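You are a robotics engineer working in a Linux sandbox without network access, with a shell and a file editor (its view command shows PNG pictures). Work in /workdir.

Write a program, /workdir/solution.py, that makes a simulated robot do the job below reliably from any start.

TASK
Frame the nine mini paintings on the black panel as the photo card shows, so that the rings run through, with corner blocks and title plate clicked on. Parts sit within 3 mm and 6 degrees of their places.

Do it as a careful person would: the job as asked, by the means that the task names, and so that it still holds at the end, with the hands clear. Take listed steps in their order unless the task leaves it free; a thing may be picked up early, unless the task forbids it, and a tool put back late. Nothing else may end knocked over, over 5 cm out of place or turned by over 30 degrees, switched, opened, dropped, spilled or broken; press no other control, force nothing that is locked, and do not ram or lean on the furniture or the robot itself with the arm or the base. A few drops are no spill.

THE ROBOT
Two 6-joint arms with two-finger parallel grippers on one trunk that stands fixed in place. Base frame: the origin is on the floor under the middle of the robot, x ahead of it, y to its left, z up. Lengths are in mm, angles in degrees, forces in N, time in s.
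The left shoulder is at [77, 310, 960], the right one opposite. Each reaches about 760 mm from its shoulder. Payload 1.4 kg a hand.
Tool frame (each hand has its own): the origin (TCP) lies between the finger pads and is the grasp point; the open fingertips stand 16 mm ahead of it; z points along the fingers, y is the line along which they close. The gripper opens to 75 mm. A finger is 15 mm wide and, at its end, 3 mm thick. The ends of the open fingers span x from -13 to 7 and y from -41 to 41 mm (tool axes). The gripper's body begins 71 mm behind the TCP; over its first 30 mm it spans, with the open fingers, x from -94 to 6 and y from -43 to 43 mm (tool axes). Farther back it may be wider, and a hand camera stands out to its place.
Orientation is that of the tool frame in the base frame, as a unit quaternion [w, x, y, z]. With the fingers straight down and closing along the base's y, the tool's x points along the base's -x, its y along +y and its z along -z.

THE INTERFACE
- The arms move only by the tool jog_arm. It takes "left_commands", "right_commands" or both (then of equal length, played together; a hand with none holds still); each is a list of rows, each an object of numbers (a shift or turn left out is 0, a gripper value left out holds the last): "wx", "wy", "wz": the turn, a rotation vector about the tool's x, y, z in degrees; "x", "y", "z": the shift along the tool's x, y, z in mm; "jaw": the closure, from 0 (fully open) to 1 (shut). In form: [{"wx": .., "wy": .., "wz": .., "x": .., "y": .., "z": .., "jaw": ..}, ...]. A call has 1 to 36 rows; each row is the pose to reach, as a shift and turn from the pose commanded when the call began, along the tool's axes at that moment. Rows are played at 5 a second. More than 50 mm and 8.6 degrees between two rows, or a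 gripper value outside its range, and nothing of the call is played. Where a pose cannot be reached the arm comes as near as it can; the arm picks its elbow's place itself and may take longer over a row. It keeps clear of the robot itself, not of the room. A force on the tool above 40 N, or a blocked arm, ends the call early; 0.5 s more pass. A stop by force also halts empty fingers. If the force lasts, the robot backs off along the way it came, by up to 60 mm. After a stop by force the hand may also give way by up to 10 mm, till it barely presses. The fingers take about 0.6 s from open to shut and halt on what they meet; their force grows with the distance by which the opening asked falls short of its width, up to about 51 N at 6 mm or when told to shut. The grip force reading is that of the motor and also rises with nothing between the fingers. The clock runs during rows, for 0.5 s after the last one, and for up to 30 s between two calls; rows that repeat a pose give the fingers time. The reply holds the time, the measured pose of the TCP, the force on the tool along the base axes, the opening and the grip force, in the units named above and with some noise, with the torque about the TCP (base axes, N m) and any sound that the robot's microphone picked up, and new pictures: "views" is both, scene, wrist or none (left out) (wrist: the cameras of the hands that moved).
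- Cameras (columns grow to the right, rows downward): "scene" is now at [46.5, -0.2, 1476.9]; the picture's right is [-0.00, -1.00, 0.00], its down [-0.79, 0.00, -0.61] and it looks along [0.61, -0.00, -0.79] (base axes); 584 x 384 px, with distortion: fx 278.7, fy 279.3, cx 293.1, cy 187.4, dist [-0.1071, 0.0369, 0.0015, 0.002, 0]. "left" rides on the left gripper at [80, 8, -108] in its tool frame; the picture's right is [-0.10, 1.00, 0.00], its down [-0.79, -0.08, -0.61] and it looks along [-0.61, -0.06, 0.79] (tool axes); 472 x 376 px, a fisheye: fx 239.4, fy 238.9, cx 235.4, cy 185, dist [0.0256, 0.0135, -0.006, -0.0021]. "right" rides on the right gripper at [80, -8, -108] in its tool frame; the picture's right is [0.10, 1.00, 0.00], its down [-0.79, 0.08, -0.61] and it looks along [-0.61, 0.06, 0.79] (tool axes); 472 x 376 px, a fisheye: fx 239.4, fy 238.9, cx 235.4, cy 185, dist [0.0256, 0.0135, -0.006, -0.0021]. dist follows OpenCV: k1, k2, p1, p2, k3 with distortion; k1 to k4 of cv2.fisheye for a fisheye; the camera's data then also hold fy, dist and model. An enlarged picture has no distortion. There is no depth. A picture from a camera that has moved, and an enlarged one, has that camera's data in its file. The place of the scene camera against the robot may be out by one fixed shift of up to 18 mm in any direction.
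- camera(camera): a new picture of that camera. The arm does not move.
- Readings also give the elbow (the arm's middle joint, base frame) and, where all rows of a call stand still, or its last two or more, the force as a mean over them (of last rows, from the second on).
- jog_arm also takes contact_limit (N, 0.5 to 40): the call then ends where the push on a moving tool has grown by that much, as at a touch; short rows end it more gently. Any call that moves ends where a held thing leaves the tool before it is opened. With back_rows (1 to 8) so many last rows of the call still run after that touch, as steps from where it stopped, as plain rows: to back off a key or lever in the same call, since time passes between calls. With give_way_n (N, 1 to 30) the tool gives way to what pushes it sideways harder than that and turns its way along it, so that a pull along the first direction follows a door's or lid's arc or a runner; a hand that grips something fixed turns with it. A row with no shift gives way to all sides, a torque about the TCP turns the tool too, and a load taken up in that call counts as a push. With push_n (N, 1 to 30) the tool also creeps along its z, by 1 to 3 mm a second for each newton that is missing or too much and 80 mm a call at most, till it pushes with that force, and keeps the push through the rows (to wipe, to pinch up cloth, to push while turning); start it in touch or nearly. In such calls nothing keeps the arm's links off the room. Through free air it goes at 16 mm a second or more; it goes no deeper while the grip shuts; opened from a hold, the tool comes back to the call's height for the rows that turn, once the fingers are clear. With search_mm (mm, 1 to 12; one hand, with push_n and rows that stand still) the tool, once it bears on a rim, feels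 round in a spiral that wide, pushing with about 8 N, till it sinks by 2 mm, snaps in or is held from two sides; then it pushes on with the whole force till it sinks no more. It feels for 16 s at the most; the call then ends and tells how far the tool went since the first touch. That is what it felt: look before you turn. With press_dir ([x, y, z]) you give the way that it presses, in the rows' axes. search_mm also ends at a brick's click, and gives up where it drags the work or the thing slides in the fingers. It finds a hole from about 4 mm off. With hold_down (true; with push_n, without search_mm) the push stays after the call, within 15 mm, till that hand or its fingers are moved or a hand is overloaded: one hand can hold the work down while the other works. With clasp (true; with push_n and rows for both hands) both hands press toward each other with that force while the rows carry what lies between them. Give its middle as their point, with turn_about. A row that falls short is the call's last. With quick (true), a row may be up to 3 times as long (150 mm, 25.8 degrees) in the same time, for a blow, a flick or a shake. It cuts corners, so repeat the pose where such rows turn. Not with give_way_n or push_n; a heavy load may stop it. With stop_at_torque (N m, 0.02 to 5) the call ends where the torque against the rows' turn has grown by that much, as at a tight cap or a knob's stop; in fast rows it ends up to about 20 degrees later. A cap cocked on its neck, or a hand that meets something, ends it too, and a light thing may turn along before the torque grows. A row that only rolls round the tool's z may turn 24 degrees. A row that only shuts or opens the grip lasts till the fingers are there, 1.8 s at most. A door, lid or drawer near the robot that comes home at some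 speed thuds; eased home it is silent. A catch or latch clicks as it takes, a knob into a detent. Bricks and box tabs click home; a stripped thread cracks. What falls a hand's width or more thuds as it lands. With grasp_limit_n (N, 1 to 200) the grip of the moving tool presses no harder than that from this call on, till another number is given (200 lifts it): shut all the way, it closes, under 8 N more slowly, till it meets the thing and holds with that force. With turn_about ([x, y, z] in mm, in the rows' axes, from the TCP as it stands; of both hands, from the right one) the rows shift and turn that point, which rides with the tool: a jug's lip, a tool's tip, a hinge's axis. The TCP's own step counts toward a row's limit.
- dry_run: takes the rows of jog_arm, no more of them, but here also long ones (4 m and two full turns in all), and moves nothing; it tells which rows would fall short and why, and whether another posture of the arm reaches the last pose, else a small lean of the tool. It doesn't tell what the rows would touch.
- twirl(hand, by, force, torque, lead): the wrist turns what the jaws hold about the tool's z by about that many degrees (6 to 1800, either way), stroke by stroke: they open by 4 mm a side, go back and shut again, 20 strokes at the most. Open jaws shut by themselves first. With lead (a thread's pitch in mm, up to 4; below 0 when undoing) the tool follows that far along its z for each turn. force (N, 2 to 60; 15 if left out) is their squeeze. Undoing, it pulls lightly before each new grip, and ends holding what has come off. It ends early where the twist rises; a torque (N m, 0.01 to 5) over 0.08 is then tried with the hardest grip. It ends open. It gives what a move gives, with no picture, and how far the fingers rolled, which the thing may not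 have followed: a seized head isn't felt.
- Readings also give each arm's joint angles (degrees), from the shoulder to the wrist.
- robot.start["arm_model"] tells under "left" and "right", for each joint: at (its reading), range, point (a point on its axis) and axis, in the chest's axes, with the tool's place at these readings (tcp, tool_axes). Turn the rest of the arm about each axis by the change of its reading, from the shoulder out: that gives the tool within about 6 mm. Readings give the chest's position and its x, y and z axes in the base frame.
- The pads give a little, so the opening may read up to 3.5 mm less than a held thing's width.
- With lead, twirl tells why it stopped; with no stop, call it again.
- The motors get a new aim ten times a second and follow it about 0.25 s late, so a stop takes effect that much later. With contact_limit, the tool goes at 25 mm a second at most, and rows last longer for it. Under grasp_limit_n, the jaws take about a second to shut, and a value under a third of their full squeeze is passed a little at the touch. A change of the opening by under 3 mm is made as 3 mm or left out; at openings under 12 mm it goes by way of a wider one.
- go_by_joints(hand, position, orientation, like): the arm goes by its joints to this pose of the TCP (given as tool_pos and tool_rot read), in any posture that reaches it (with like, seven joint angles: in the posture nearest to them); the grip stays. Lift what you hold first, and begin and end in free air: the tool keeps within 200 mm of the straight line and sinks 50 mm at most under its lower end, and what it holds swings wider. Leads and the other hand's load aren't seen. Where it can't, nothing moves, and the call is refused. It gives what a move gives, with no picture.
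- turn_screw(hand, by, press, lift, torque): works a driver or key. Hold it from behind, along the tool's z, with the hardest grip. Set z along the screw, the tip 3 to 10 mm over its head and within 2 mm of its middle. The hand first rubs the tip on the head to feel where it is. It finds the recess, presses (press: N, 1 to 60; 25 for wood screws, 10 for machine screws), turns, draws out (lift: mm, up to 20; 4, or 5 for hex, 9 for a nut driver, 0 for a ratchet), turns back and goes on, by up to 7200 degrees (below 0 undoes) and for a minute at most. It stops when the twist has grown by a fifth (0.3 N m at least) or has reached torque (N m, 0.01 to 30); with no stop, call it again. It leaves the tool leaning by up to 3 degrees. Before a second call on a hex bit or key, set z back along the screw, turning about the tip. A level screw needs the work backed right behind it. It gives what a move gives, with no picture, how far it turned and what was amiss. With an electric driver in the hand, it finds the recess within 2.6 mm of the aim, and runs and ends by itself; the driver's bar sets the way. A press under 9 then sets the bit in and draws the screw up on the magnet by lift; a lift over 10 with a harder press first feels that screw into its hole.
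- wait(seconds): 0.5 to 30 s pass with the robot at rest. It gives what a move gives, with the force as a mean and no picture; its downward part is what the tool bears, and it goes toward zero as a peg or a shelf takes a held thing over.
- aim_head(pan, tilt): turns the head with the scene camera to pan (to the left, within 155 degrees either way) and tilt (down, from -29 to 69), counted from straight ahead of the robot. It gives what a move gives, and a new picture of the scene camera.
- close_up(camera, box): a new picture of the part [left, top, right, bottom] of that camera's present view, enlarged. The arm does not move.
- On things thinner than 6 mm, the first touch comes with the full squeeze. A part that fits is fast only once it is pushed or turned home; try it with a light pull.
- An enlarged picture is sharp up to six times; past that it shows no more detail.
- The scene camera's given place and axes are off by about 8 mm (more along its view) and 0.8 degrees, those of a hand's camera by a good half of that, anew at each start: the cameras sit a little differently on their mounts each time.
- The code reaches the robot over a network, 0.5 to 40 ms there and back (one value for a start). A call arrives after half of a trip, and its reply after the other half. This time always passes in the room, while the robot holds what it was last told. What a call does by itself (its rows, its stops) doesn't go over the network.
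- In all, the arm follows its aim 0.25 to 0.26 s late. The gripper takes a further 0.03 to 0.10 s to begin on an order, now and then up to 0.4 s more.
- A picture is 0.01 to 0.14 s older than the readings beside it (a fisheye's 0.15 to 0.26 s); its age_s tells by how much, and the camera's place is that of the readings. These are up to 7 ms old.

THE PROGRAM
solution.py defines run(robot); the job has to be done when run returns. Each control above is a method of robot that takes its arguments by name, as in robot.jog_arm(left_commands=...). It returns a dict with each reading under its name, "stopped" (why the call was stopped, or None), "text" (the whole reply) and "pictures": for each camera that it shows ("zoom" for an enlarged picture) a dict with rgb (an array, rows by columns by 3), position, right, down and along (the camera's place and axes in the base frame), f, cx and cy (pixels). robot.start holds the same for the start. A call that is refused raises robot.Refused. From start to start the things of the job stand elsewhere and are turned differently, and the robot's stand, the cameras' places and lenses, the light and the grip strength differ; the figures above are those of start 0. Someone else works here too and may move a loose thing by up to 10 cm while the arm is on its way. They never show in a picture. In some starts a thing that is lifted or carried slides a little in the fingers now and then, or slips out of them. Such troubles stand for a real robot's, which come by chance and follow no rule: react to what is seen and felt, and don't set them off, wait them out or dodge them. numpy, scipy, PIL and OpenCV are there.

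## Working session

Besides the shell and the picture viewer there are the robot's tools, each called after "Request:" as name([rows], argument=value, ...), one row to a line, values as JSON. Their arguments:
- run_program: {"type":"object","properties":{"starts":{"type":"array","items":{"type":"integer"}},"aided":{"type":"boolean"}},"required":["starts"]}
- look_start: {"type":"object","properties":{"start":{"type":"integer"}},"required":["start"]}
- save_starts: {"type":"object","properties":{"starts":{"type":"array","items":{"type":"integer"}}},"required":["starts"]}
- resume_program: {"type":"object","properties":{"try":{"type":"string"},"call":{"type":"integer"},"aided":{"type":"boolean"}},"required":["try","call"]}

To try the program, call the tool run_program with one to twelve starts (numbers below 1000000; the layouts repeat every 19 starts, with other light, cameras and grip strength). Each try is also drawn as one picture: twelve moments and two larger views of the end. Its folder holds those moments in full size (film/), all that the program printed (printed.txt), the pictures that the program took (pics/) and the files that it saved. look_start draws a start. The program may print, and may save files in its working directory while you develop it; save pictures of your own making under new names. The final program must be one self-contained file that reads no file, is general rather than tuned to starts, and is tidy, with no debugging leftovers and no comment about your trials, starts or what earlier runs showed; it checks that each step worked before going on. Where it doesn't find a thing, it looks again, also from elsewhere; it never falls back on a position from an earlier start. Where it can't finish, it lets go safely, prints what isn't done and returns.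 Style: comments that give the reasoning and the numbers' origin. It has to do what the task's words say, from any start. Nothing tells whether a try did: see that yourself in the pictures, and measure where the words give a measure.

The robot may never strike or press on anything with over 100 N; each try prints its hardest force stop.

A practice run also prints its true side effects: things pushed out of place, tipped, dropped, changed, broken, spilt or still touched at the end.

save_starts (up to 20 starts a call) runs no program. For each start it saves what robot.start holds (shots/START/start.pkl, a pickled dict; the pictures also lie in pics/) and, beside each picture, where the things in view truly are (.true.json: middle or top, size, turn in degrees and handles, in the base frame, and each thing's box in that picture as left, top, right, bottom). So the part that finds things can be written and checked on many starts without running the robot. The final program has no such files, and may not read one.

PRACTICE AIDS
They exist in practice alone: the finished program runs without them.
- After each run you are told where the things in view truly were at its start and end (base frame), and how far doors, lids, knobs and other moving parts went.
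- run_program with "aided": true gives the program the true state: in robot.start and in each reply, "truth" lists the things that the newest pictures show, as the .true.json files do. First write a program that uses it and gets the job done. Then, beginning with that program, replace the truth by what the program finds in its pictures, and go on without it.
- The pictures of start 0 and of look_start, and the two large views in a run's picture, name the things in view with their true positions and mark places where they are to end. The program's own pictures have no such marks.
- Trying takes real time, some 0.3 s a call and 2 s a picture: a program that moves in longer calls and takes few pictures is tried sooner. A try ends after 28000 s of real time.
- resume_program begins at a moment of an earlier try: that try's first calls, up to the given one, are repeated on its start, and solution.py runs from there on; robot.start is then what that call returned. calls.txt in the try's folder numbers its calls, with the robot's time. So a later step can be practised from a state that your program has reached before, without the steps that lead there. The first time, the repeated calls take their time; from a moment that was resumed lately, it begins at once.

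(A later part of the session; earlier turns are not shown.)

```bash
cd /workdir && cat src/60_hands.py
```

```text
# ----------------------------------------------------------------------------
# The work of one hand. It looks before and after each step.
# ----------------------------------------------------------------------------

CRUISE = 64.0   # over the table: 17 mm above the tallest thing, and no hard fall for a part that slips
# The shut fingers with their tips at the origin, in all the ways in which they can press on it.
PRESSES = np.array([turn(z=yaw) @ turn(y=180 - lean) @ turn(x=tilt) @ shift(1, 0, -FINGER_TIP)
                    for yaw in range(0, 360, 15) for lean in range(-25, 26, 5) for tilt in (-12, 0, 12)])


class Trouble(Exception):
    """A step has not worked. The table is looked over and the work is planned anew."""


def upright(position, yaw=0.0):
    """The tool with its fingers down and its camera facing along `yaw`."""
    return shift(*position) @ turn(z=yaw) @ turn(y=180)


def fit_load(view, shape, hold, others, loyalty):
    """A held part's fit. The fingers hold its sides; along them it may have slid or swung.

    The farther it is to have gone, the better it has to fit, and by `loyalty` at the least.
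    """
    pivot = np.array([0, 0, FINGER_TIP - 6])
    moves = np.array(list(itertools.product(np.arange(-9, 9.1, 0.75), [0], np.arange(-6, 6.1, 0.75))))

    def doubt(move, swing):
        return 0.004 * ((move ** 2).sum(axis=-1) + (swing / 1.5) ** 2)

    def merit(fit):
        motion = fit.pose @ inverse(hold)
        return fit.support - doubt(transform(motion, pivot) - pivot, rotation_vector(motion)[1])

    kept = refine(shape, hold, view, [0.003] * 6, others, (3,), pivot)
    fits = [refine(shape, hold, view, [1.5, 0.4, 1.5, 0.3, 1.5, 0.3], others, (6, 3, 3), pivot)]
    for swing in range(-8, 9, 4) if kept.support < 0.8 or not loyalty else ():
        frame = turn_about((0, swing, 0), pivot) @ hold
        scores = moved_scores(view, shape, frame, moves, others, 2) - doubt(moves, swing)
        for _ in range(1 if swing else 3):
            move = moves[scores.argmax()]
            scores[np.linalg.norm(moves - move, axis=1) < 2] = -1
            fits.append(refine(shape, shift(*move) @ frame, view, [2.5, 0.4, 2.5, 0.3, 2.5, 0.3], others,
                               (5, 3, 3), pivot, hold))
    best = max(fits, key=merit)
    return best if merit(best) > kept.support + loyalty else kept


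class Hand:
    # How far a thing may be from where it was last seen: three shifts, three turns.
    PANEL_DOUBT = np.array([0.7, 0.7, 0.05, 0.02, 0.02, 0.2])
    PART_DOUBT = np.array([3.0, 3.0, 0.5, 0.3, 0.3, 3.0])
    LEANING_DOUBT = np.array([3.0, 3.0, 2.5, 4.0, 4.0, 3.0])
    MOST_PRESSES = 4

    def __init__(self, robot, name):
        self.arm, self.side = Arm(robot, name), 1 if name == 'left' else -1
        self.bench, self.parked, self.ready = None, False, False

    # Getting about.

    def travel(self, tool, opening=None):
        arm, self.parked = self.arm, False
        points = arm.points(max(arm.opening, opening or 0))
        arm.settle()
        rows = arm.route(tool, points, self.bench.level + CRUISE if self.bench else 0)
        if self.bench:
            card, frame = self.bench.stand
            for retreat in (60, 120, 200):
                swept = transform(inverse(frame) @ shift(*arm.errors[10:13]) @ np.array(rows), points)
                gaps = card.distance(swept.reshape(-1, 3), 60.0).reshape(len(rows), -1).min(axis=1)
                if gaps.min() > min(25, gaps[0] - 3, gaps[-1] - 3):
                    break
                rows = arm.route(tool, points, self.bench.level + CRUISE, retreat)
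        if not arm.jog(rows, opening) or apart(arm.tool(), tool)[0] > 45:  # sag and friction account for 15
            arm.failures.append(tool)
            raise Trouble(arm.reply['stopped'] or 'the arm does not get there')

    def move(self, tool, **options):
        self.check(self.arm.move(tool, **options))

    def check(self, went_through):
        if not went_through:
            raise Trouble(self.arm.reply['stopped'])

    def park(self):
        """Beside the trunk, where the hand hides nothing from the head and is out of the other's way."""
        if not self.parked:
            self.travel(upright(self.arm.base + (70, 260 * self.side, 0), 75 * self.side))
            self.parked = True

    def above(self, tool, gap, opening=None):
        """The pose raised till the hand and its load are `gap` above all that is near them."""
        points = np.vstack([self.arm.points(opening), self.arm.points(0)])
        lack = gap - self.bench.terrain().gap(transform(tool, points), round(gap * 0.8))
        return shift(z=max(lack, 0)) @ tool

    def lower(self, tool, limit=8):
        """Goes down gently. Tells by how much it falls short. Friction can feign a touch, so it tries again."""
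        for _ in range(3):
            before = self.arm.tool()
            arrived = self.arm.move(tool, step=5, contact_limit=limit)
            short = self.arm.tool()[2, 3] - tool[2, 3]
            if arrived or short < 2 or apart(before, self.arm.tool())[0] < 1:
                break
        return short

    # Looking.

    def locate(self, view, shape, guesses, others):
        """Where a thing is, of which `guesses` hold likely poses and their doubts; None if it is not there.

        What differs from the expected is shared out between the thing's pose and the
        arm's errors, so that the hand is then right against the thing.
        """
        tool = self.arm.tool()
        tcp, lever, best = tool[:3, 3], np.eye(6), (0.0,)
        for wide in (False, True):
            for frame, doubt in guesses:
                lever[:3, 3:] = np.radians(np.cross(np.eye(3), tcp - frame[:3, 3])).T
                own = lever @ np.diag(doubt ** 2) @ lever.T
                spread = np.sqrt(self.arm.spread() ** 2 + np.diag(own))
                starts = [frame]
                if wide:
                    distance = length(frame[:3, 3] - view.camera[:3, 3])
                    angle = min(math.degrees(3 * spread[:3].max() / distance) + spread[3:5].max(), 12)
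                    starts = slide_guesses(shape, frame, view, others, angle,
                                           rolls=np.array([-1.3, 0, 1.3]) * spread[5],
                                           scales=1 + np.array([-1.5, 0, 1.5]) * spread[2] / distance)
                for start in starts:
                    fit = refine(shape, start, view, 3 * spread, others, pivot=tcp, prior=frame)
                    seen = frame @ inverse(fit.pose) @ tool
                    # A fit is the less likely the farther it strays, and the freer it was to do so.
                    score = fit.support - 0.004 * ((twist_between(tool, seen) / spread) ** 2).sum() - 0.01 * doubt[3]
                    best = max(best, (score, frame, seen, fit.covariance, own), key=lambda item: item[0])
            if best[0] > 0.68:
                break
        if best[0] < 0.42:
            return None
        _, frame, seen, covariance, own = best
        twist = -own @ self.arm.learn(seen, covariance + own)
        return shift(*twist[:3]) @ turn_about(twist[3:], tcp) @ frame

    def picture_of(self, points, border=12):
        return self.arm.close_up(transform(inverse(self.arm.tool()), points), border)

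    def find_part(self, part):
        """Finds a loose part. Tells whether it is the way round that the plan took it to be."""
        bench = self.bench
        view = self.arm.view(self.picture_of(transform(part.pose, part.shape.corners), 30))
        ground, guesses = bench.terrain(part), []
        for frame in [ground.rest(part.kind, part.pose, margin) for margin in (0, -3, 3)]:
            if all(max(apart(frame, other)) > 0.5 for other, _ in guesses):
                flat = min(abs(frame[2, 2] - lying[2, 2]) for lying in part.kind.lyings + part.kind.tumbles) < 1e-4
                guesses.append((frame, self.PART_DOUBT if flat else self.LEANING_DOUBT))
        if np.ptp(ground.at(transform(part.pose, part.kind.skin), 3)) > 0.5:
            guesses.append((part.pose, self.LEANING_DOUBT))
        found = self.locate(view, part.shape, guesses, bench.things(part))
        if found is None:
            bench.misses.append((part.kind, part.middle()))
            part.unseen = False
            raise Trouble(f'the {part} is not where it was')
        part.pose = found
        return bench.identify(view, part)

    def find_panel(self, picture, *left_out):
        bench = self.bench
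        others = [(part.shape, part.pose) for part in bench.loose() + list(left_out)] + bench.fixtures()[1:]
        found = self.locate(self.arm.view(picture, load=True), bench.assembly(*left_out),
                            [(bench.panel, self.PANEL_DOUBT)], others)
        if found is None:
            raise Trouble('the panel is not where it was')
        bench.move_panel(found)
        self.arm.trusted[:-6] = self.arm.errors[:-6]

    def find_load(self, picture, known=True):
        """How the part sits in the fingers.

        Once that is known, only a clearly better fit changes it: the edges of the
        things behind the part would otherwise draw it away bit by bit.
        """
        arm, part = self.arm, self.arm.load
        others = [(shape, inverse(arm.tool()) @ frame) for shape, frame in self.bench.things()]
        fit = fit_load(View(picture, arm.mount, arm.screens()), part.shape, arm.hold, others, 0.08 * known)
        if fit.support < 0.3:
            raise Trouble(f'the {part} is not seen in the fingers')
        arm.hold = fit.pose

    def get_bearings(self):
        """Finds the camera's place on the hand, and the arm's errors from two views of the panel."""
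        arm, middle = self.arm, self.bench.panel[:3, 3]
        fits = []
        for yaw in (20, 45, 0):  # facing outward, the black fingers are seen against something light
            place = (370, arm.base[1] + 30 * self.side, self.bench.level + 160)
            self.travel(upright(place, yaw * self.side), FULL_OPENING)
            fits.append(arm.find_fingers())
            if fits[-1].support > 0.8:
                break
        arm.mount = inverse(max(fits, key=lambda fit: fit.support).pose) @ arm.mount
        for bearing, height in ((55, 135), (5, 100)):
            yaw = heading(middle - arm.base) - self.side * (bearing - 35)
            place = middle + rotation((0, 0, yaw)) @ (-150, 0, height)
            place -= unit((place - arm.base) * (1, 1, 0)) * max(0, length((place - arm.base)[:2]) - 440)
            self.travel(upright(place, heading(middle - place)))
            self.find_panel(self.picture_of(transform(self.bench.panel, PANEL.solids[0].corners), 25))
        self.ready = True

    def survey(self, target):
        """The table round a target from 380 mm away, in the upper half of the picture, where the fingers are not."""
        arm, bench = self.arm, self.bench
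        tools = np.array([shift(*target) @ turn(z=heading(target - arm.base) + yaw) @ turn(y=180 - lean)
                          @ shift(40, 0, -275) for yaw in (-30, 0, 30) for lean in range(0, 41, 10)])
        self.travel(tools[strain(arm, tools).argmin()], FULL_OPENING)
        picture = stitched([arm.close_up(transform(arm.mount, rectangle(80, 80, 100, (x, -45))), 0) for x in (-38, 38)])
        known = [solid.moved(shift(*-target) @ frame, solid.weight) for shape, frame in bench.things()
                 if shape is not bench.stand[0] for solid in shape.solids]
        self.locate(arm.view(picture), Shape(*known), [(shift(*target), self.PANEL_DOUBT)], ())
        return Survey(arm.view(picture), bench.bare_places())

    # Taking and letting go.

    def approach(self, place, opening, look):
        """Brings the fingers down to the pose that place() gives, unless a look on the way says no."""
        self.travel(self.above(place(), 18, opening), opening)
        if not look():
            return False
        for _ in range(4):
            self.move(self.above(place(), 5, opening), step=12)
            if not look():
                return False
            miss = twist_between(self.arm.tool(), place())
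            if length(miss[:2]) < 2 and length(miss[3:]) < 2:
                break
        if length(miss[:2]) > 5 or length(miss[3:]) > 6:
            raise Trouble('the hand does not get to its place')
        for _ in range(3):  # the joints' friction leaves the hand up to 4 mm too high or too low
            short = self.lower(place())
            if abs(short) < 1.5:
                break
        if short > 3.5:
            self.arm.move(shift(z=25) @ self.arm.tool(), step=8)
            raise Trouble('the fingers came down on something')
        return True

    def shut(self, width, squeeze):
        """The pads give, so the opening may read up to 3.5 mm under the width."""
        self.arm.grip(0, 3, grasp_limit_n=squeeze)
        if not -4 < self.arm.opening - width < 2.5:
            self.release()
            raise Trouble('the fingers did not close on the part')

    def look_for_holes(self, part, tool):
        """A part on its side shows which side its holes are on only to a camera that faces it."""
        tools = np.array([shift(z=45) @ turn_about((0, 0, yaw), tool[:3, 3]) @ tool
                          for yaw in (-90, -70, -50, 50, 70, 90)])
        self.travel(self.above(tools[(strain(self.arm, tools) + (0, 1, 3, 3, 1, 0)).argmin()], 30, 60), 60)
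        return self.find_part(part)

    def pick(self, part, grasp):
        """Takes a part up. Tells whether it did: one that is not the way round it seemed needs a new plan."""
        arm, ground = self.arm, self.bench.terrain(part)
        spare = next((spare for spare in (24, 18, 13, 9)
                      if clear_of(ground, part.pose @ grasp.frame, grasp.width + spare, 3)), 7)
        opening = min(grasp.width + spare, FULL_OPENING)

        def place():
            tool = part.pose @ grasp.frame
            return shift(z=np.clip(1 - ground.gap(transform(tool, hand_points(round(opening))[0])), 0, 3)) @ tool

        between_faces = part.kind is not CORNER and abs(grasp.frame[2, 1]) > 0.9
        if between_faces and not self.look_for_holes(part, place()):
            return False
        if not self.approach(place, opening, lambda: self.find_part(part)):
            return False
        self.shut(grasp.width, part.kind.squeeze)
        # The closing fingers square the part to themselves and centre it.
        hold = inverse(arm.tool()) @ part.pose
        hold = turn_about(turn_onto(hold[:3, :3] @ grasp.frame[:3, 1], Y_AXIS), Z_AXIS * FINGER_TIP) @ hold
        arm.load, arm.hold = part, shift(y=-transform(hold, grasp.frame[:3, 3])[1]) @ hold
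        part.grip, part.looks = (arm, grasp), 0
        if self.bench.on_panel(part):
            self.try_pull(part)
        self.move(self.above(arm.tool(), 18), step=12)
        self.find_load(arm.close_up(transform(arm.hold, part.shape.corners), 20), known=False)
        return True

    def try_pull(self, part):
        """Tries a gripped part with a light pull. If it is fast, the panel rises with it and is set down again."""
        arm, bench, start = self.arm, self.bench, self.arm.tool()
        self.move(shift(z=15) @ start, step=5)
        view = arm.view(self.picture_of_seat(part.kind, part.pose, arm.tool() @ arm.hold), load=True)
        stayed, risen = (refine(bench.assembly(), frame, view, [2, 2, 2, 1.5, 1.5, 1], pivot=part.middle()).support
                         for frame in (bench.panel, arm.tool() @ inverse(start) @ bench.panel))
        # At rest, a part and the joints' friction read as under 2 N; the panel adds up to 5 N.
        if arm.force[2] < -3.3 or risen > max(stayed, 0.45):
            self.lower(start)
            self.release()
            bench.fasten(part)
            raise Trouble(f'the {part} is fast on the panel after all')

    def check_load(self):
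        """Strikes a part that has slipped out of the fingers off the list, to be looked for anew."""
        part = self.arm.load
        if part and self.arm.grip(None) is not None and self.arm.opening < part.grip[1].width - 6:
            self.bench.parts.remove(part)
            self.arm.load = None

    def release(self, away=Z_AXIS):
        """Opens by 3.5 mm a side, which is clear of the neighbours, and draws the fingers off."""
        arm = self.arm
        if arm.load:
            arm.load.pose, arm.load.grip, arm.load = arm.tool() @ arm.hold, None, None
        arm.grip(min(arm.opening + 7, FULL_OPENING), 3)
        arm.move(shift(*22 * away) @ arm.tool(), step=8)

    def set_down(self, goal, rest):
        arm, part = self.arm, self.arm.load
        self.travel(self.above(goal @ inverse(arm.hold), 12))
        with contextlib.suppress(Trouble):  # the touch tells enough where the picture does not
            self.find_load(arm.close_up(transform(arm.hold, part.shape.corners), 20))
        if self.lower(shift(z=-3) @ goal @ inverse(arm.hold)) > 9:
            raise Trouble(f'something lies where the {part} was to go')
        self.release(-arm.tool()[:3, 2] if apart(goal, rest)[1] > 1 else Z_AXIS)
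        part.pose = rest

    # Seating.

    def picture_of_seat(self, kind, seat, frame):
        """A picture of a part at `frame`, with 35 mm of the panel round its seat."""
        around = rectangle(kind.size[0] + 70, kind.size[1] + 70, 0)
        return self.picture_of(np.vstack([transform(seat, around), transform(frame, kind.shape.corners)]))

    def look_at_seat(self, goal):
        """Where the held part's holes are against its seat, from one picture of both."""
        arm, kind = self.arm, self.arm.load.kind
        picture = self.picture_of_seat(kind, self.bench.panel @ goal, arm.tool() @ arm.hold)
        self.find_load(picture)
        self.find_panel(picture)
        return transform(inverse(self.bench.panel @ goal) @ arm.tool() @ arm.hold, ENTRIES[kind])

    def aim(self, goal, offset):
        """The tool pose that puts the held part at this offset from its seat."""
        return self.bench.panel @ goal @ shift(*offset) @ inverse(self.arm.hold)

    def line_up(self, goal, offset):
        """Brings the held part 3 mm over its pegs, whose chamfers take up about 1.5 mm of error."""
        kind = self.arm.load.kind
        for _ in range(5):
            self.move(self.aim(goal, offset + (kind.entry + 3) * Z_AXIS), step=12)
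            miss = self.look_at_seat(goal) - ENTRIES[kind] - offset
            error = np.linalg.norm(miss[:, :2], axis=1).max()
            if error < 1.1 and np.ptp(miss[:, 2]) < 1.5:
                break
        if error > 3.5:
            raise Trouble(f'the {self.arm.load} cannot be brought over its seat')

    def next_offset(self, goal, misses):
        """Where to try next, after the part has stood on its pegs at these offsets.

        There its height is known. If it was seen at another, it is likely to be off along
        the line of sight, which is also the way in which one picture is least sure.
        """
        eye = (inverse(self.bench.panel @ goal) @ self.arm.tool() @ self.arm.mount)[:3, 3]
        likely = eye / length(eye) * np.clip(np.mean(misses, axis=0)[2] - self.arm.load.kind.entry, -3, 3)
        steps = np.array(list(itertools.product(np.arange(-5, 5.1, 0.5), np.arange(-5, 5.1, 0.5), [0])))
        tried = np.linalg.norm((likely + steps[:, None] - misses)[..., :2], axis=2).min(axis=1) < 1.8
        costs = np.linalg.norm(steps, axis=1) + 0.7 * np.abs(steps @ unit(np.cross(Z_AXIS, eye))) + 100 * tried
        return likely + steps[costs.argmin()]

    def seat(self, seat, goal):
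        arm, part, kind = self.arm, self.arm.load, self.arm.load.kind
        # A corner block has only half a millimetre between the rails' ends: it comes in from outside.
        outward = 4 * np.sign(goal[:3, 3]) @ goal[:3, :3] * (kind is CORNER)
        snaps, offset, misses, drop = arm.snaps, np.zeros(3), [], -1.0
        self.travel(self.above(self.aim(goal, outward), 18))
        self.look_at_seat(goal)
        if kind is CORNER:
            self.move(self.aim(goal, outward + (kind.entry + 5) * Z_AXIS), step=8)
            self.look_at_seat(goal)
            # The fingertips come down on the rails first, and the block falls the rest of the way.
            drop = max(0.0, -self.bench.terrain().gap(transform(self.aim(goal, offset), hand_points(34)[0])))
            if drop > kind.entry - 4:
                raise Trouble(f'the {part} is held too deep to get onto its peg')
        while True:
            self.line_up(goal, offset)
            self.lower(self.aim(goal, offset + drop * Z_AXIS))
            holes = self.look_at_seat(goal) - ENTRIES[kind]
            # A gentle descent ends about 2 mm short. The limit is halfway from there to the pegs' tops.
            if arm.snaps > snaps or holes[:, 2].max() - offset[2] < (drop + 2.5 + kind.entry) / 2:
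                break
            misses.append(holes.mean(axis=0))
            offset = self.next_offset(goal, misses)
            self.move(shift(z=12) @ arm.tool(), step=4)
            if len(misses) == 5:
                raise Trouble(f'the {part} does not go onto its seat')
        self.release()
        part.seat, part.pose, part.clicked = seat, self.bench.panel @ goal, arm.snaps > snaps
        self.confirm(part)

    def confirm(self, part):
        """Makes sure of a seated part under the hand. One that does not sit right counts as loose again."""
        part.looks += 1
        if not part.clicked and self.sits(part) and part.kind.clicks:
            self.press(part)
            # What gives no click stands on the tips of its pegs, which hardly shows from above.
            if not part.clicked and part.presses < self.MOST_PRESSES:
                print(f'No click from the {part}: it is seated anew.')
                part.seat, part.pose = None, shift(z=part.kind.entry) @ part.pose
                self.arm.note_failure()
        part.home = part.seat is not None

    def sits(self, part):
        """Whether a part is down on its seat, and the right way round."""
        bench, kind = self.bench, part.kind
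        picture = self.picture_of_seat(kind, part.pose, part.pose)
        self.find_panel(picture, part)
        seat, view = part.pose, self.arm.view(picture)
        fits = [refine(kind.shape, shift(z=height) @ seat, view, [1.5, 1.5, 5, 2, 2, 2], bench.things(part),
                       (5, 3, 3), prior=seat) for height in (0, kind.entry / 2, kind.entry)]
        fit = max(fits, key=lambda fit: fit.support + 0.05 * (fit is fits[0]))
        if fit.support < 0.35:
            bench.parts.remove(part)
            raise Trouble(f'the {part} is not on its seat')
        holes = transform(inverse(seat) @ fit.pose, ENTRIES[kind]) - ENTRIES[kind]
        # A press would tip over a part that is not on its pegs, so before one the fit has to be good.
        doubtful = kind.clicks and fit.support < 0.48
        # The limit is halfway up the pegs, from the 1 mm that a click takes.
        if doubtful or holes[:, 2].max() > (1 + kind.entry) / 2 or np.abs(holes[:, :2]).max() > 3:
            part.seat, part.pose = None, fit.pose
        elif not bench.identify(view, part):
            part.seat = None
        return part.seat is not None

    def press(self, part):
        """Presses a part home with the shut fingertips till it clicks.

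        The wrist gives way by some 5 degrees for each N m, so the tips are set as
        nearly under it as the arm's reach allows.
        """
        arm, snaps = self.arm, self.arm.snaps

        def tools(height):
            return shift(*transform(part.pose, 2 * part.kind.middle) + height * Z_AXIS) @ PRESSES

        posture, tips = Posture(arm.base, tools(0)), tools(0)[:, :3] @ (0, 0, FINGER_TIP, 1)
        levers = (np.linalg.norm((tips - posture.wrist)[:, :2], axis=1)
                  + np.abs(np.linalg.norm((tips - arm.base)[:, :2], axis=1) - SHOULDER_OFFSET - posture.radius))
        costs = strain(arm, tools(0)) + levers / 30 + angles_to(tools(0), arm.tool()) / 120
        best = (costs + 100 * ~clear_of(self.bench.terrain(), tools(5), 0, 3)).argmin()
        self.travel(tools(16)[best], 0)
        self.find_panel(self.picture_of_seat(part.kind, part.pose, part.pose))
        self.move(tools(7)[best], step=5)
        arm.push_down(30 if part.presses else 28, 10)  # push fits are said to take up to about 25 N
        arm.move(shift(z=28) @ arm.tool(), step=7)
        part.clicked, part.presses = arm.snaps > snaps, part.presses + 1

    # Moving things along the table.

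    def nudge(self, part, grasp, rest, stroke, press):
        arm = self.arm
        if self.approach(lambda: part.pose @ grasp.frame, 0, lambda: self.find_part(part)):
            arm.failures.append(arm.tool())  # if the part has to be nudged from here again, this way has failed
            start = shift(z=-press) @ arm.command
            went = arm.jog(arm.line(arm.command, start, 5) + arm.line(start, shift(*stroke) @ start, 6))
            arm.jog(arm.line(arm.command, shift(z=30) @ arm.reading, 8))
            part.pose = rest
            self.check(went)

    def slide_panel(self, station, frame, grasp):
        """Draws the panel along by the pad at `frame`."""
        arm, bench = self.arm, self.bench

        def look():
            self.find_panel(self.picture_of(transform(bench.panel @ frame, rectangle(150, 150, 0))))
            return True

        self.approach(lambda: bench.panel @ frame @ grasp.frame, grasp.width + 12, look)
        self.shut(grasp.width, 40)
        hold = inverse(arm.tool()) @ bench.panel
        start, end = arm.reading, arm.as_read(station @ inverse(hold))
        try:
            # The panel takes about 9 N, under which the soft wrist trails by 45 mm and 10
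            # degrees. So the command is moved on by what is missing, and up or down so as not to press.
            for target in arm.line(start, end, 15) + [end] * 4:
                missing = twist_between(arm.reading, target)
                if bench.overhang() > bench.OVERHANG + 1 and apart(start, arm.reading)[0] < 35:
                    missing[2] += 10  # its feet may have to be lifted back onto the table
                else:
                    missing[2] = np.clip(arm.force[2] / 4, -3, 3)
                if length(missing[:2]) > 3:
                    self.check(arm.jog(arm.line(arm.command, nudged(arm.command, missing), 6)))
                if apart(arm.command, arm.reading)[0] > 90:
                    raise Trouble('the panel does not slide')
        finally:
            arm.jog(arm.line(arm.command, arm.reading, 10))
            moved = arm.tool() @ hold
            bench.move_panel(shift(*moved[:2, 3], bench.panel[2, 3]) @ turn(z=heading(moved[:3, 0])))
            self.release()
```

```bash
cd /workdir && cat src/70_job.py
```

```text
# ----------------------------------------------------------------------------
# The job.
# ----------------------------------------------------------------------------

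class Job:
    MOST_STEPS = 75         # the 18 parts take up to 30; the rest is for what goes wrong
    MOST_SECONDS = 3000     # three times as long as the job takes
    MOST_SLIDES = 6
    MOST_SEARCHES = 5
    MOST_NUDGES = 16        # a part takes one or two
    # Where the hands look for what the head does not see: mm from the table's edge and from the robot's middle.
    SEARCHED = [(depth, side * width) for side in (1, -1)
                for depth, width in ((130, 450), (400, 450), (400, 150), (130, 150))]

    def __init__(self, robot):
        self.robot, self.head = robot, Head(robot)
        self.hands = [Hand(robot, name) for name in ('left', 'right')]
        self.arms = [hand.arm for hand in self.hands]
        self.bench, self.active = None, self.hands[0]
        self.stale = False      # things may have moved since the head last looked
        self.returning = False  # the panel is to go back to where it lay
        self.slides = self.searches = self.nudges = 0
        self.lost = 0           # how many parts the last search has left missing

    def hand_of(self, arm):
        """That arm's hand, with the other out of its way."""
        self.park(arm)
        self.active = self.hands[self.arms.index(arm)]
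        return self.active

    def park(self, but=None):
        for hand in self.hands:
            if hand.arm is not but and not hand.parked:
                self.active = hand
                hand.park()

    def put_away(self, hand):
        """Sets down what a hand still holds: it is not to be carried off the table."""
        hand.check_load()
        part = hand.arm.load
        if part:
            step = Planner(self.bench, self.arms, self.station()[1]).staged(part)
            self.hand_of(hand.arm).set_down(*((step.goal, step.rest) if step.arm else (part.pose, part.pose)))

    def look_over(self, least):
        self.put_away(self.active)
        self.park()
        self.bench.review(self.head.survey(self.bench.level), least)
        self.stale, self.lost = False, min(self.lost, self.bench.missing())

    def search(self):
        """Glare or the card can hide a part from the head, but hardly from the hands' cameras as well."""
        bench = self.bench
        self.searches += 1
        for depth, y in self.SEARCHED:
            if bench.missing():
                target = transform(bench.edge, (depth, y - bench.edge[1, 3], 0))
                for part in bench.find_parts(self.hand_of(self.arms[y < 0]).survey(target)):
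                    part.unseen = True
        self.lost = bench.missing()

    def carry_out(self, step):
        hand, part = self.hand_of(step.arm), step.part
        if step.push:
            self.stale, self.nudges = True, self.nudges + 1
            hand.nudge(part, step.grasp, step.rest, *step.push)
        elif hand.pick(part, step.grasp):
            if step.seat is None:
                hand.set_down(step.goal, step.rest)
                self.stale = apart(step.goal, step.rest)[1] > 1  # where it has tipped to is not sure
            else:
                hand.seat(step.seat, step.goal)

    def revisit(self, part):
        """Takes a hand to a seated part that is in doubt."""
        ways = Planner(self.bench, self.arms).seating(part.kind, part.seat)
        costs, _, frame = min(ways, key=lambda way: way[0].min())
        part.home = costs.min() == np.inf
        if not part.home:
            arm, index = np.unravel_index(costs.argmin(), costs.shape)
            hand, grasp = self.hand_of(self.arms[arm]), GRASPS[part.kind][index]
            hand.travel(hand.above(self.bench.panel @ frame @ grasp.frame, 14, grasp.width + 15), grasp.width + 15)
            hand.confirm(part)

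    def slide_panel(self, station):
        """By the pad nearest to a line through the panel's middle, so that it does not swing."""
        bench, terrain = self.bench, self.bench.terrain()
        way, best = unit((station - bench.panel)[:3, 3]), (np.inf,)
        self.slides, self.stale = self.slides + 1, True
        grasps = [Grasp(turn(z=yaw) @ pinch(-3, 4, -6.5, lean), 41.4, lean)
                  for yaw in range(0, 360, 90) for lean in LEANS]
        for pad, seat in enumerate(PAINTING.seats):  # a painting on a pad leaves the fingers no room
            lever = transform(bench.panel, seat[:3, 3] + (0, 16, 0)) - bench.panel[:3, 3]
            costs = (grasp_costs(self.arms, terrain, bench.panel @ seat, grasps)
                     + [strain(arm, station @ seat @ np.array([grasp.frame for grasp in grasps])) for arm in self.arms]
                     + abs(np.cross(lever, way)[2]) / 15 - (lever @ way) / 100)
            arm, index = np.unravel_index(costs.argmin(), costs.shape)
            best = min(best, (costs.min(), self.arms[arm], pad, grasps[index]), key=lambda item: item[0])
        if best[0] < np.inf:
            _, arm, pad, grasp = best
            if bench.origin is None:
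                bench.origin, bench.handle = bench.panel, pad
            self.hand_of(arm).slide_panel(station, PAINTING.seats[pad], grasp)

    def station(self):
        """Where the panel has yet to go, and the room that it sweeps on the way there."""
        place = self.bench.own_place() if self.returning else self.bench.work_place()
        return (None, None) if place is None or self.slides >= self.MOST_SLIDES else (place, self.bench.sweep(place))

    def advance(self):
        """Does the next thing that needs doing. Tells whether there was one."""
        bench = self.bench
        for hand in self.hands:
            if not hand.ready:
                self.hand_of(hand.arm).get_bearings()
                return True
        if bench.missing() > self.lost and self.searches < self.MOST_SEARCHES:
            self.search()
            return True
        station, sweep = self.station()
        planner = Planner(bench, self.arms, sweep)

        def seats_on_the_way(part):  # the pads stay bare till the panel has been slid by one of them
            return [] if sweep and part.kind is PAINTING else bench.open_seats(part)

        def nudging(parts):
            return planner.next_nudge(parts) if self.nudges < self.MOST_NUDGES else None

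        def clearing(parts):
            return planner.next_step(parts, seats_on_the_way, aside=True) or nudging(parts)

        step = clearing(bench.strays())
        for part in bench.parts:
            if not step and part.seat is not None and not part.home:
                self.revisit(part)
                return True
        if sweep and not step:
            # Once the panel is drawn in, its near rim is by the table's edge, where a part that
            # slips would fall to the floor. So that rim is filled first.
            step = planner.next_step(bench.loose(), bench.near_seats, limit=3 * REGRIP)
            in_the_way = [part for part in bench.loose() if not bench.on_panel(part)
                          and sweep.distance(transform(part.pose, part.kind.skin)).min() < 2]
            if not step and not in_the_way:
                self.slide_panel(station)
                return True
            step = step or clearing(in_the_way)
        wanted = [part for part in bench.loose() if bench.open_seats(part)]
        step = step or planner.next_step(wanted, bench.open_seats) or nudging(wanted)
        if step:
            self.carry_out(step)
        return bool(step)

    def undone(self):
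        notes = []
        for kind in KINDS:
            home = [part for part in self.bench.parts if part.kind is kind and part.home]
            if len(home) < len(kind.seats):
                notes.append(f'{len(kind.seats) - len(home)} x {kind.name} not in place')
            notes += [f'no click heard from a {part}' for part in home if kind.clicks and not part.clicked]
            notes += [f'the {part} is fast the wrong way round' for part in home
                      if kind.same == 360 and apart(part.pose, self.bench.panel @ kind.seats[part.seat])[1] > 90]
        return notes + ['the panel is not back in its place'] * (self.bench.displacement() > 50)

    def work(self):
        """Works till a fresh look from the head shows nothing more to do."""
        idle, long_shots, self.slides = 0, 3, 0
        for _ in range(self.MOST_STEPS):
            if self.active.arm.reply['clock'] > self.MOST_SECONDS:
                break
            try:
                if idle == 2 and long_shots:  # all else is done, so a faint fit is worth a look and a new search
                    long_shots, self.lost = long_shots - 1, 0
                    self.look_over(Bench.POSSIBLE)
                elif self.stale or idle:
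                    self.look_over(Bench.LIKELY)
                idle = 0 if self.advance() else idle + 1
            except (Trouble, self.robot.Refused) as trouble:
                print(f'Looking again: {trouble}')
                self.active.arm.note_failure()
                self.stale, idle = True, 0
            if idle > 2 or (idle > 1 and not self.bench.missing()):
                break

    def assemble(self):
        """The panel is drawn within reach, filled but for one pad, and pushed back by that pad."""
        bench = self.bench
        self.work()
        if bench.handle is not None:
            bench.handle, self.returning = None, len(bench.loose()) + bench.missing() == 1
            self.work()
        if self.returning and bench.loose():  # it is better out of its place than unfinished
            self.returning = False
            self.work()

    def clear_hands(self):
        """Puts back what is still held, and parks."""
        for hand in self.hands:
            try:
                self.put_away(hand)
            except (Trouble, self.robot.Refused):
                hand.release()
            with contextlib.suppress(Trouble, self.robot.Refused):
                hand.park()

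    def run(self):
        self.clear_hands()
        self.bench = self.head.first_look()
        if self.bench is None:
            print('Not done: the panel or the photo card is nowhere to be seen.')
            return
        for hand in self.hands:
            hand.bench = self.bench
        try:
            self.assemble()
        finally:
            self.clear_hands()
        print('Not done: ' + '; '.join(self.undone()) if self.undone() else 'Done: all parts are in place.')


def run(robot):
    Job(robot).run()
```

```bash
cd /workdir && cat src/45_bench.py | sed -n 1,260p; cat dev/ed.py
```

```text
# ----------------------------------------------------------------------------
# The table and what is on it, as the head's camera shows them.
# ----------------------------------------------------------------------------

def stitched(tiles):
    """One picture from enlarged parts of the same view."""
    f = float(np.median([tile['f'] for tile in tiles]))
    spans = [(np.array([(0, 0), tile['rgb'].shape[1::-1]]) - (tile['cx'], tile['cy'])) / tile['f'] for tile in tiles]
    low, high = np.min(spans, axis=0)[0], np.max(spans, axis=0)[1]
    flat = np.dstack(np.meshgrid(*(np.arange(a, b, 1 / f) for a, b in zip(low, high))))
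    image, depth = np.zeros((*flat.shape[:2], 3), np.uint8), np.full(flat.shape[:2], -np.inf)
    for tile in tiles:
        pixels = np.float32(flat * tile['f'] + (tile['cx'], tile['cy']))
        inner = np.minimum(pixels, np.array(tile['rgb'].shape[1::-1]) - 1 - pixels).min(axis=2)
        part = cv2.remap(tile['rgb'], pixels, None, cv2.INTER_CUBIC, borderMode=cv2.BORDER_REPLICATE)
        image[inner > depth], depth = part[inner > depth], np.maximum(depth, inner)
    return dict(tiles[0], rgb=image, f=f, fy=f, cx=-low[0] * f, cy=-low[1] * f)


def table_grid(level, step):
    """Level points over all that the arms can reach."""
    x, y = np.meshgrid(np.arange(120, 920, step), np.arange(-860, 860, step), indexing='ij')
    return np.dstack([x, y, np.full(x.shape, level)]).astype(float)


def patches(view, evidence, level, size, margin=0.0):
    """Level rectangles that hold more of the evidence than the bands beside them: (middle, yaw), best first."""
    step = float(np.clip(min(size) / 10, 2.5, 5))
    grid = table_grid(level, step)
    pixels = view.project(grid)
    top = sample(cv2.GaussianBlur(np.float32(evidence), (0, 0), 0.4 * step), pixels)[..., 0]
    rows, columns = (2 * round(side / step / 2) + 1 for side in size)
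    down, across = (round((side / 2 + margin) / step + 2) for side in size)
    span = math.ceil(math.hypot(*top.shape))
    best, yaws = np.zeros(top.shape, np.float32), np.zeros(top.shape)
    for yaw in np.arange(0, 90 if size[0] == size[1] else 180, 3 if max(size) > 150 else 10):
        warp = cv2.getRotationMatrix2D((top.shape[1] / 2, top.shape[0] / 2), -float(yaw), 1)
        warp[:, 2] += (span - np.array(top.shape[::-1])) / 2
        turned = cv2.warpAffine(top, warp, (span, span))
        ends, sides = cv2.blur(turned, (columns, 3)), cv2.blur(turned, (3, rows))
        beside = (np.maximum(np.roll(ends, down, 0), np.roll(ends, -down, 0)) * size[1]
                  + np.maximum(np.roll(sides, across, 1), np.roll(sides, -across, 1)) * size[0]) / sum(size)
        response = cv2.warpAffine(cv2.blur(turned, (columns, rows)) - 0.8 * beside, warp, top.shape[::-1],
                                  flags=cv2.WARP_INVERSE_MAP | cv2.INTER_LINEAR)
        yaws[response > best], best = yaw, np.maximum(best, response)
    best[~view.inside(pixels)] = 0
    while best.max() > 0.04:
        peak = np.unravel_index(best.argmax(), best.shape)
        yield grid[peak], yaws[peak]
        local = (grid - grid[peak]) @ rotation((0, 0, yaws[peak]))
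        best[(np.abs(local[..., :2]) < np.array(size) / 2 + min(size) / 3).all(axis=2)] = 0


def pad_patterns(view, level, count):
    """Where three by three light squares lie at the pitch of the panel's pads: (middle, yaw)."""
    step = 4
    grid, ticks = table_grid(level, step), np.arange(-120, 121, step)
    top = np.log(sample(cv2.GaussianBlur(view.image.max(axis=2), (0, 0), 1.5), view.project(grid))[..., 0] + 10)
    top, yaws, responses = np.pad(top, len(ticks) // 2, 'edge'), np.arange(0, 90, 3), []
    for yaw in yaws:
        local = np.dstack(np.meshgrid(ticks, ticks, indexing='ij')) @ rotation((0, 0, yaw))[:2, :2]
        pads = (np.abs((local + PITCH / 2) % PITCH - PITCH / 2) < 20).all(axis=2)
        field = (np.abs(local) < 1.5 * PITCH).all(axis=2)
        responses.append(cv2.matchTemplate(top, np.float32(field * (pads - pads[field].mean())), cv2.TM_CCORR))
    best, found = np.max(responses, axis=0), []
    for _ in range(count):
        peak = np.unravel_index(best.argmax(), best.shape)
        found.append((grid[peak], yaws[np.argmax([response[peak] for response in responses])]))
        best[np.linalg.norm(grid - grid[peak], axis=2) < PITCH / 2] = 0
    return found


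class Survey:
    """A view of the table, with each pixel's evidence for each kind of thing.

    The limits lie between the tints of the materials: redness and yellowness are
    about 0.2 and 0.4 for the boards, 0.3 and 0.55 for the rails, 0.3 and 0.2 for
    the corner blocks, and 0.2 and 0.85 for the brass.
    """

    def __init__(self, view, places):
        # The table's grey is at most of the places; the rest is warmer or darker.
        self.view, smooth, pixels = view, cv2.GaussianBlur(view.image, (0, 0), 0.8), view.project(places)
        colours = sample(smooth, pixels[view.inside(pixels)])
        red, yellow, light = tints(colours, 100)
        plain = (red + yellow <= np.median(red + yellow)) & (light >= np.percentile(light, 30))
        red, yellow, light = tints(smooth, np.median(colours[plain], axis=0))
        dark = ramp(light, -0.3, -0.6)
        paint = np.max([ramp(-red, 0.06, 0.2), ramp(-yellow, 0.06, 0.2), ramp(red, 0.5, 0.65) * (1 - dark),
                        ramp(yellow - 3 * red, 0.3, 0.6), ramp(red - 2 * yellow, 0.2, 0.35) * (1 - dark)], axis=0)
        self.wood = ramp(red + yellow, 0.15, 0.4) * (1 - dark)
        self.bare = (1 - ramp(red + yellow, 0.15, 0.4)) * ramp(light, -0.9, -0.6)
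        self.glare = ramp(light, 0.03, 0.12) * ramp(smooth.min(axis=2), 170, 210)
        self.evidence = {
            PAINTING: np.maximum(paint, self.glare),
            PLATE: ramp(yellow - red, 0.28, 0.52) * ramp(red, -0.1, 0) * (1 - dark),
            CORNER: dark * ramp(red, 0.08, 0.18) * ramp(yellow - red, 0.2, 0.1),
            RAIL: ramp(red + yellow, 0.1, 1.1) * ramp(yellow - red, -0.05, 0.1) * (1 - paint)}

    def share(self, kind, frame):
        """The mean evidence within the outline of a part's topmost solid."""
        covered = self.view.outline(Shape(kind.shape.solids[-1]), frame)
        return float(self.evidence[kind][covered].mean()) if covered.any() else 0.0

    def search(self, shape, frames, reach, count):
        """The best unlike poses that these give when slid over the level by up to `reach` (x, y) to meet edges."""
        found, grid = [], np.array(list(itertools.product(*(np.arange(-r, r + 1, 2.0) for r in reach), [0])))
        for frame in frames:
            moves = grid @ rotation((0, 0, heading(frame[:3, 0]))).T
            scores = moved_scores(self.view, shape, frame, moves)
            for _ in range(3):
                found.append((scores.max(), shift(*moves[scores.argmax()]) @ frame))
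                scores[np.linalg.norm(moves - moves[scores.argmax()], axis=1) < 5] = 0
        chosen = []
        for _, frame in sorted(found, key=lambda item: -item[0]):
            if len(chosen) < count and all(max(np.divide(apart(frame, other), (4, 8))) > 1 for other in chosen):
                chosen.append(frame)
        return chosen


def levelled(frame):
    return pose(rotation(turn_onto(frame[:3, 2], Z_AXIS)) @ frame[:3, :3], frame[:3, 3])


def find_panel(survey, shape, level, doubt):
    """The panel's fit, when its face is within `doubt` of that level."""
    eye, fits = survey.view.camera[:3, 3], []
    tilt = 2.0 if doubt else 0.2
    for middle, yaw in pad_patterns(survey.view, level + BOSS_TOP, 6):
        places = [middle + (middle - eye) * rise / (middle[2] - eye[2]) for rise in np.arange(-doubt, doubt + 1, 15)]
        frames = [shift(*place - BOSS_TOP * Z_AXIS) @ turn(z=yaw + extra)
                  for place in places for extra in range(0, 360, 90)]
        fits += [refine(shape, frame, survey.view, [20, 20, 1 + doubt, tilt, tilt, 5])
                 for frame in survey.search(shape, frames, (12, 12), 3)]
        if max((fit.support for fit in fits), default=0) > 0.7:
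            break
    return max(fits, key=lambda fit: fit.support, default=Fit(None))


def find_edge(survey, level, panel):
    """The table's near edge, as a frame whose x points onto the table."""
    best = (-1, None)
    for yaw in np.arange(-12, 12.1, 0.5):
        frame = shift(*panel[:2, 3], level) @ turn(z=yaw)
        x, y = np.meshgrid(np.arange(-120, -480, -1.0), np.arange(-400, 401, 10.0), indexing='ij')
        points = transform(frame, np.dstack([x, y, 0 * x]))
        light = np.log(sample(survey.view.image, survey.view.project(points))[..., 2] + 10)
        # In blue the grey top is much lighter than its wooden rim and the floor.
        drop = np.percentile(light[:-3] - light[3:], 30, axis=1)
        if drop.max() > best[0]:
            best = (drop.max(), frame @ shift(x[np.argmax(drop > 0.7 * drop.max()), 0]))
    return best[1]


def find_sides(survey, edge):
    """How far the grey top reaches each way along its edge. Of its nearer 500 mm, a board covers 300."""
    sides = []
    for side in (-1, 1):
        x, y = np.meshgrid(np.arange(20, 520, 10.0), side * np.arange(400, 1100, 10.0))
        pixels = survey.view.project(transform(edge, np.dstack([x, y, 0 * x])))
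        share = (sample(np.float32(survey.bare), pixels)[..., 0] * survey.view.inside(pixels)).mean(axis=1)
        beyond = [share[row:row + 6].max() < 0.3 for row in range(len(share) - 1)]
        sides.append(y[(beyond + [True]).index(True), 0])
    return sides


class Terrain:
    """A map, in cells of 1 mm, of how high the things stand. Each solid counts as flat-topped."""

    CORNER, SIZE = np.array([60, -900]), (960, 1800)

    def __init__(self, things, level):
        self.maps = {0: np.full(self.SIZE, level, np.float32)}
        hulls = [transform(frame, solid.hull()) for shape, frame in things for solid in shape.solids]
        for hull in sorted(hulls, key=lambda points: points[:, 2].max()):
            outline = cv2.convexHull(np.int32(np.round((hull[:, :2] - self.CORNER)[:, ::-1] * 8)))
            cv2.fillConvexPoly(self.maps[0], outline, float(hull[:, 2].max()), shift=3)

    def at(self, points, margin=0):
        """The greatest height within `margin` of each point; below zero, the least."""
        if margin not in self.maps:
            size = 2 * abs(margin) + 1
            kernel = cv2.getStructuringElement(cv2.MORPH_ELLIPSE if size < 12 else cv2.MORPH_RECT, (size, size))
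            self.maps[margin] = (cv2.dilate if margin > 0 else cv2.erode)(self.maps[0], kernel)
        cells = np.clip(np.round(points[..., :2] - self.CORNER).astype(int), 0, np.array(self.SIZE) - 1)
        return self.maps[margin][cells[..., 0], cells[..., 1]]

    def gap(self, points, margin=0):
        """How far the lowest of the points is above the things."""
        return (points[..., 2] - self.at(points, margin)).min(axis=-1)

    def rest(self, kind, frame, margin=0):
        """The pose in which a part comes to lie here: its middle as low as can be."""
        for _ in range(3):
            points, middle = transform(frame, kind.skin), transform(frame, kind.middle)
            heights = self.at(points, margin)
            if np.ptp(heights) < 0.5:
                break
            arms = np.column_stack([np.ones(len(points)), points[:, :2] - middle[:2]])
            rise, along_x, along_y = linprog([1, 0, 0], -arms, points[:, 2] - heights,
                                             bounds=[(None, None), *[(-0.2, 0.2)] * 2]).x
            frame = shift(z=rise) @ turn_about(np.degrees([along_y, -along_x, 0]), middle) @ frame
        return shift(z=-self.gap(transform(frame, kind.skin), margin)) @ frame


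class Bench:
    """The table, the things that stay on it, and the parts."""

    # Scores of fits: most parts are over the first, and chance edges under the second.
    SURE, LIKELY, POSSIBLE = 0.7, 0.62, 0.45
    OVERHANG = 24   # of the panel over the table's edge: at 30 its feet, 2 mm high, drop off it

    def __init__(self, survey, panel, card):
        self.panel, self.card = panel, card
        self.level = panel[2, 3] - PANEL_THICKNESS
        self.edge = find_edge(survey, self.level, panel)
        self.sides = find_sides(survey, self.edge)
        self.stand = card.obstacle(self.level)
        self.boards, self.parts = [], []
        self.misses = []    # kinds and places for which a hand has looked in vain
        self.hints = []     # kinds and places of faint fits, and from where they were seen
        self.origin = None  # where the panel lay before it was drawn in
        self.handle = None  # the pad that stays bare, to push it back by
        self.find_boards(survey)
        sides = np.vstack([transform(frame, shape.corners) for shape, frame in self.fixtures()])[:, 1]
        self.span = [sides.min(), sides.max()]

    def find_boards(self, survey):
        fits = []
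        wood = survey.wood * self.on_table(survey) * ~survey.view.outline(PANEL, self.panel)
        for middle, yaw in self.best_patches(4, survey.view, wood, self.level + BOARD_THICKNESS, (260, 300)):
            frames = [shift(*middle[:2], self.level) @ turn(z=yaw + extra) for extra in (-3, 0, 3)]
            fits += [refine(BOARD, frame, survey.view, [10, 10, 1, 0.1, 0.1, 5])
                     for frame in survey.search(BOARD, frames, (24, 24), 1)]
        self.boards = [shift(*fit.pose[:2, 3], self.level) @ turn(z=heading(fit.pose[:3, 0]))
                       for fit in sorted(fits, key=lambda fit: -fit.support)[:2] if fit.support > 0.45]

    def on_table(self, survey):
        """The pixels in which a part may show: not the floor, and not the card."""
        view = survey.view
        pixels = np.dstack(np.meshgrid(np.arange(view.width), np.arange(view.height)))
        return (self.from_edge(view.on_level(pixels, self.level)) > -2) & ~view.outline(*self.stand)

    def best_patches(self, count, *arguments):
        """The first patches that are not beside the table."""
        return itertools.islice((patch for patch in patches(*arguments) if self.between_sides(patch[0])), count)

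    def between_sides(self, points):
        along = (points - self.edge[:3, 3]) @ self.edge[:3, 1]
        return (along > self.sides[0] + 10) & (along < self.sides[1] - 10)

    def fixtures(self):
        return [(PANEL, self.panel), self.stand] + [(BOARD, frame) for frame in self.boards]

    def things(self, *left_out):
        return self.fixtures() + [(part.shape, part.pose) for part in self.lying() if part not in left_out]

    def terrain(self, *left_out):
        return Terrain(self.things(*left_out), self.level)

def sub(f,a,b):
    f='/workdir/'+f if '/' in f else __import__('glob').glob('/workdir/src/%s*'%f)[0]
    s=open(f).read(); assert s.count(a)==1,(f,a[:60],s.count(a)); open(f,'w').write(s.replace(a,b))
```

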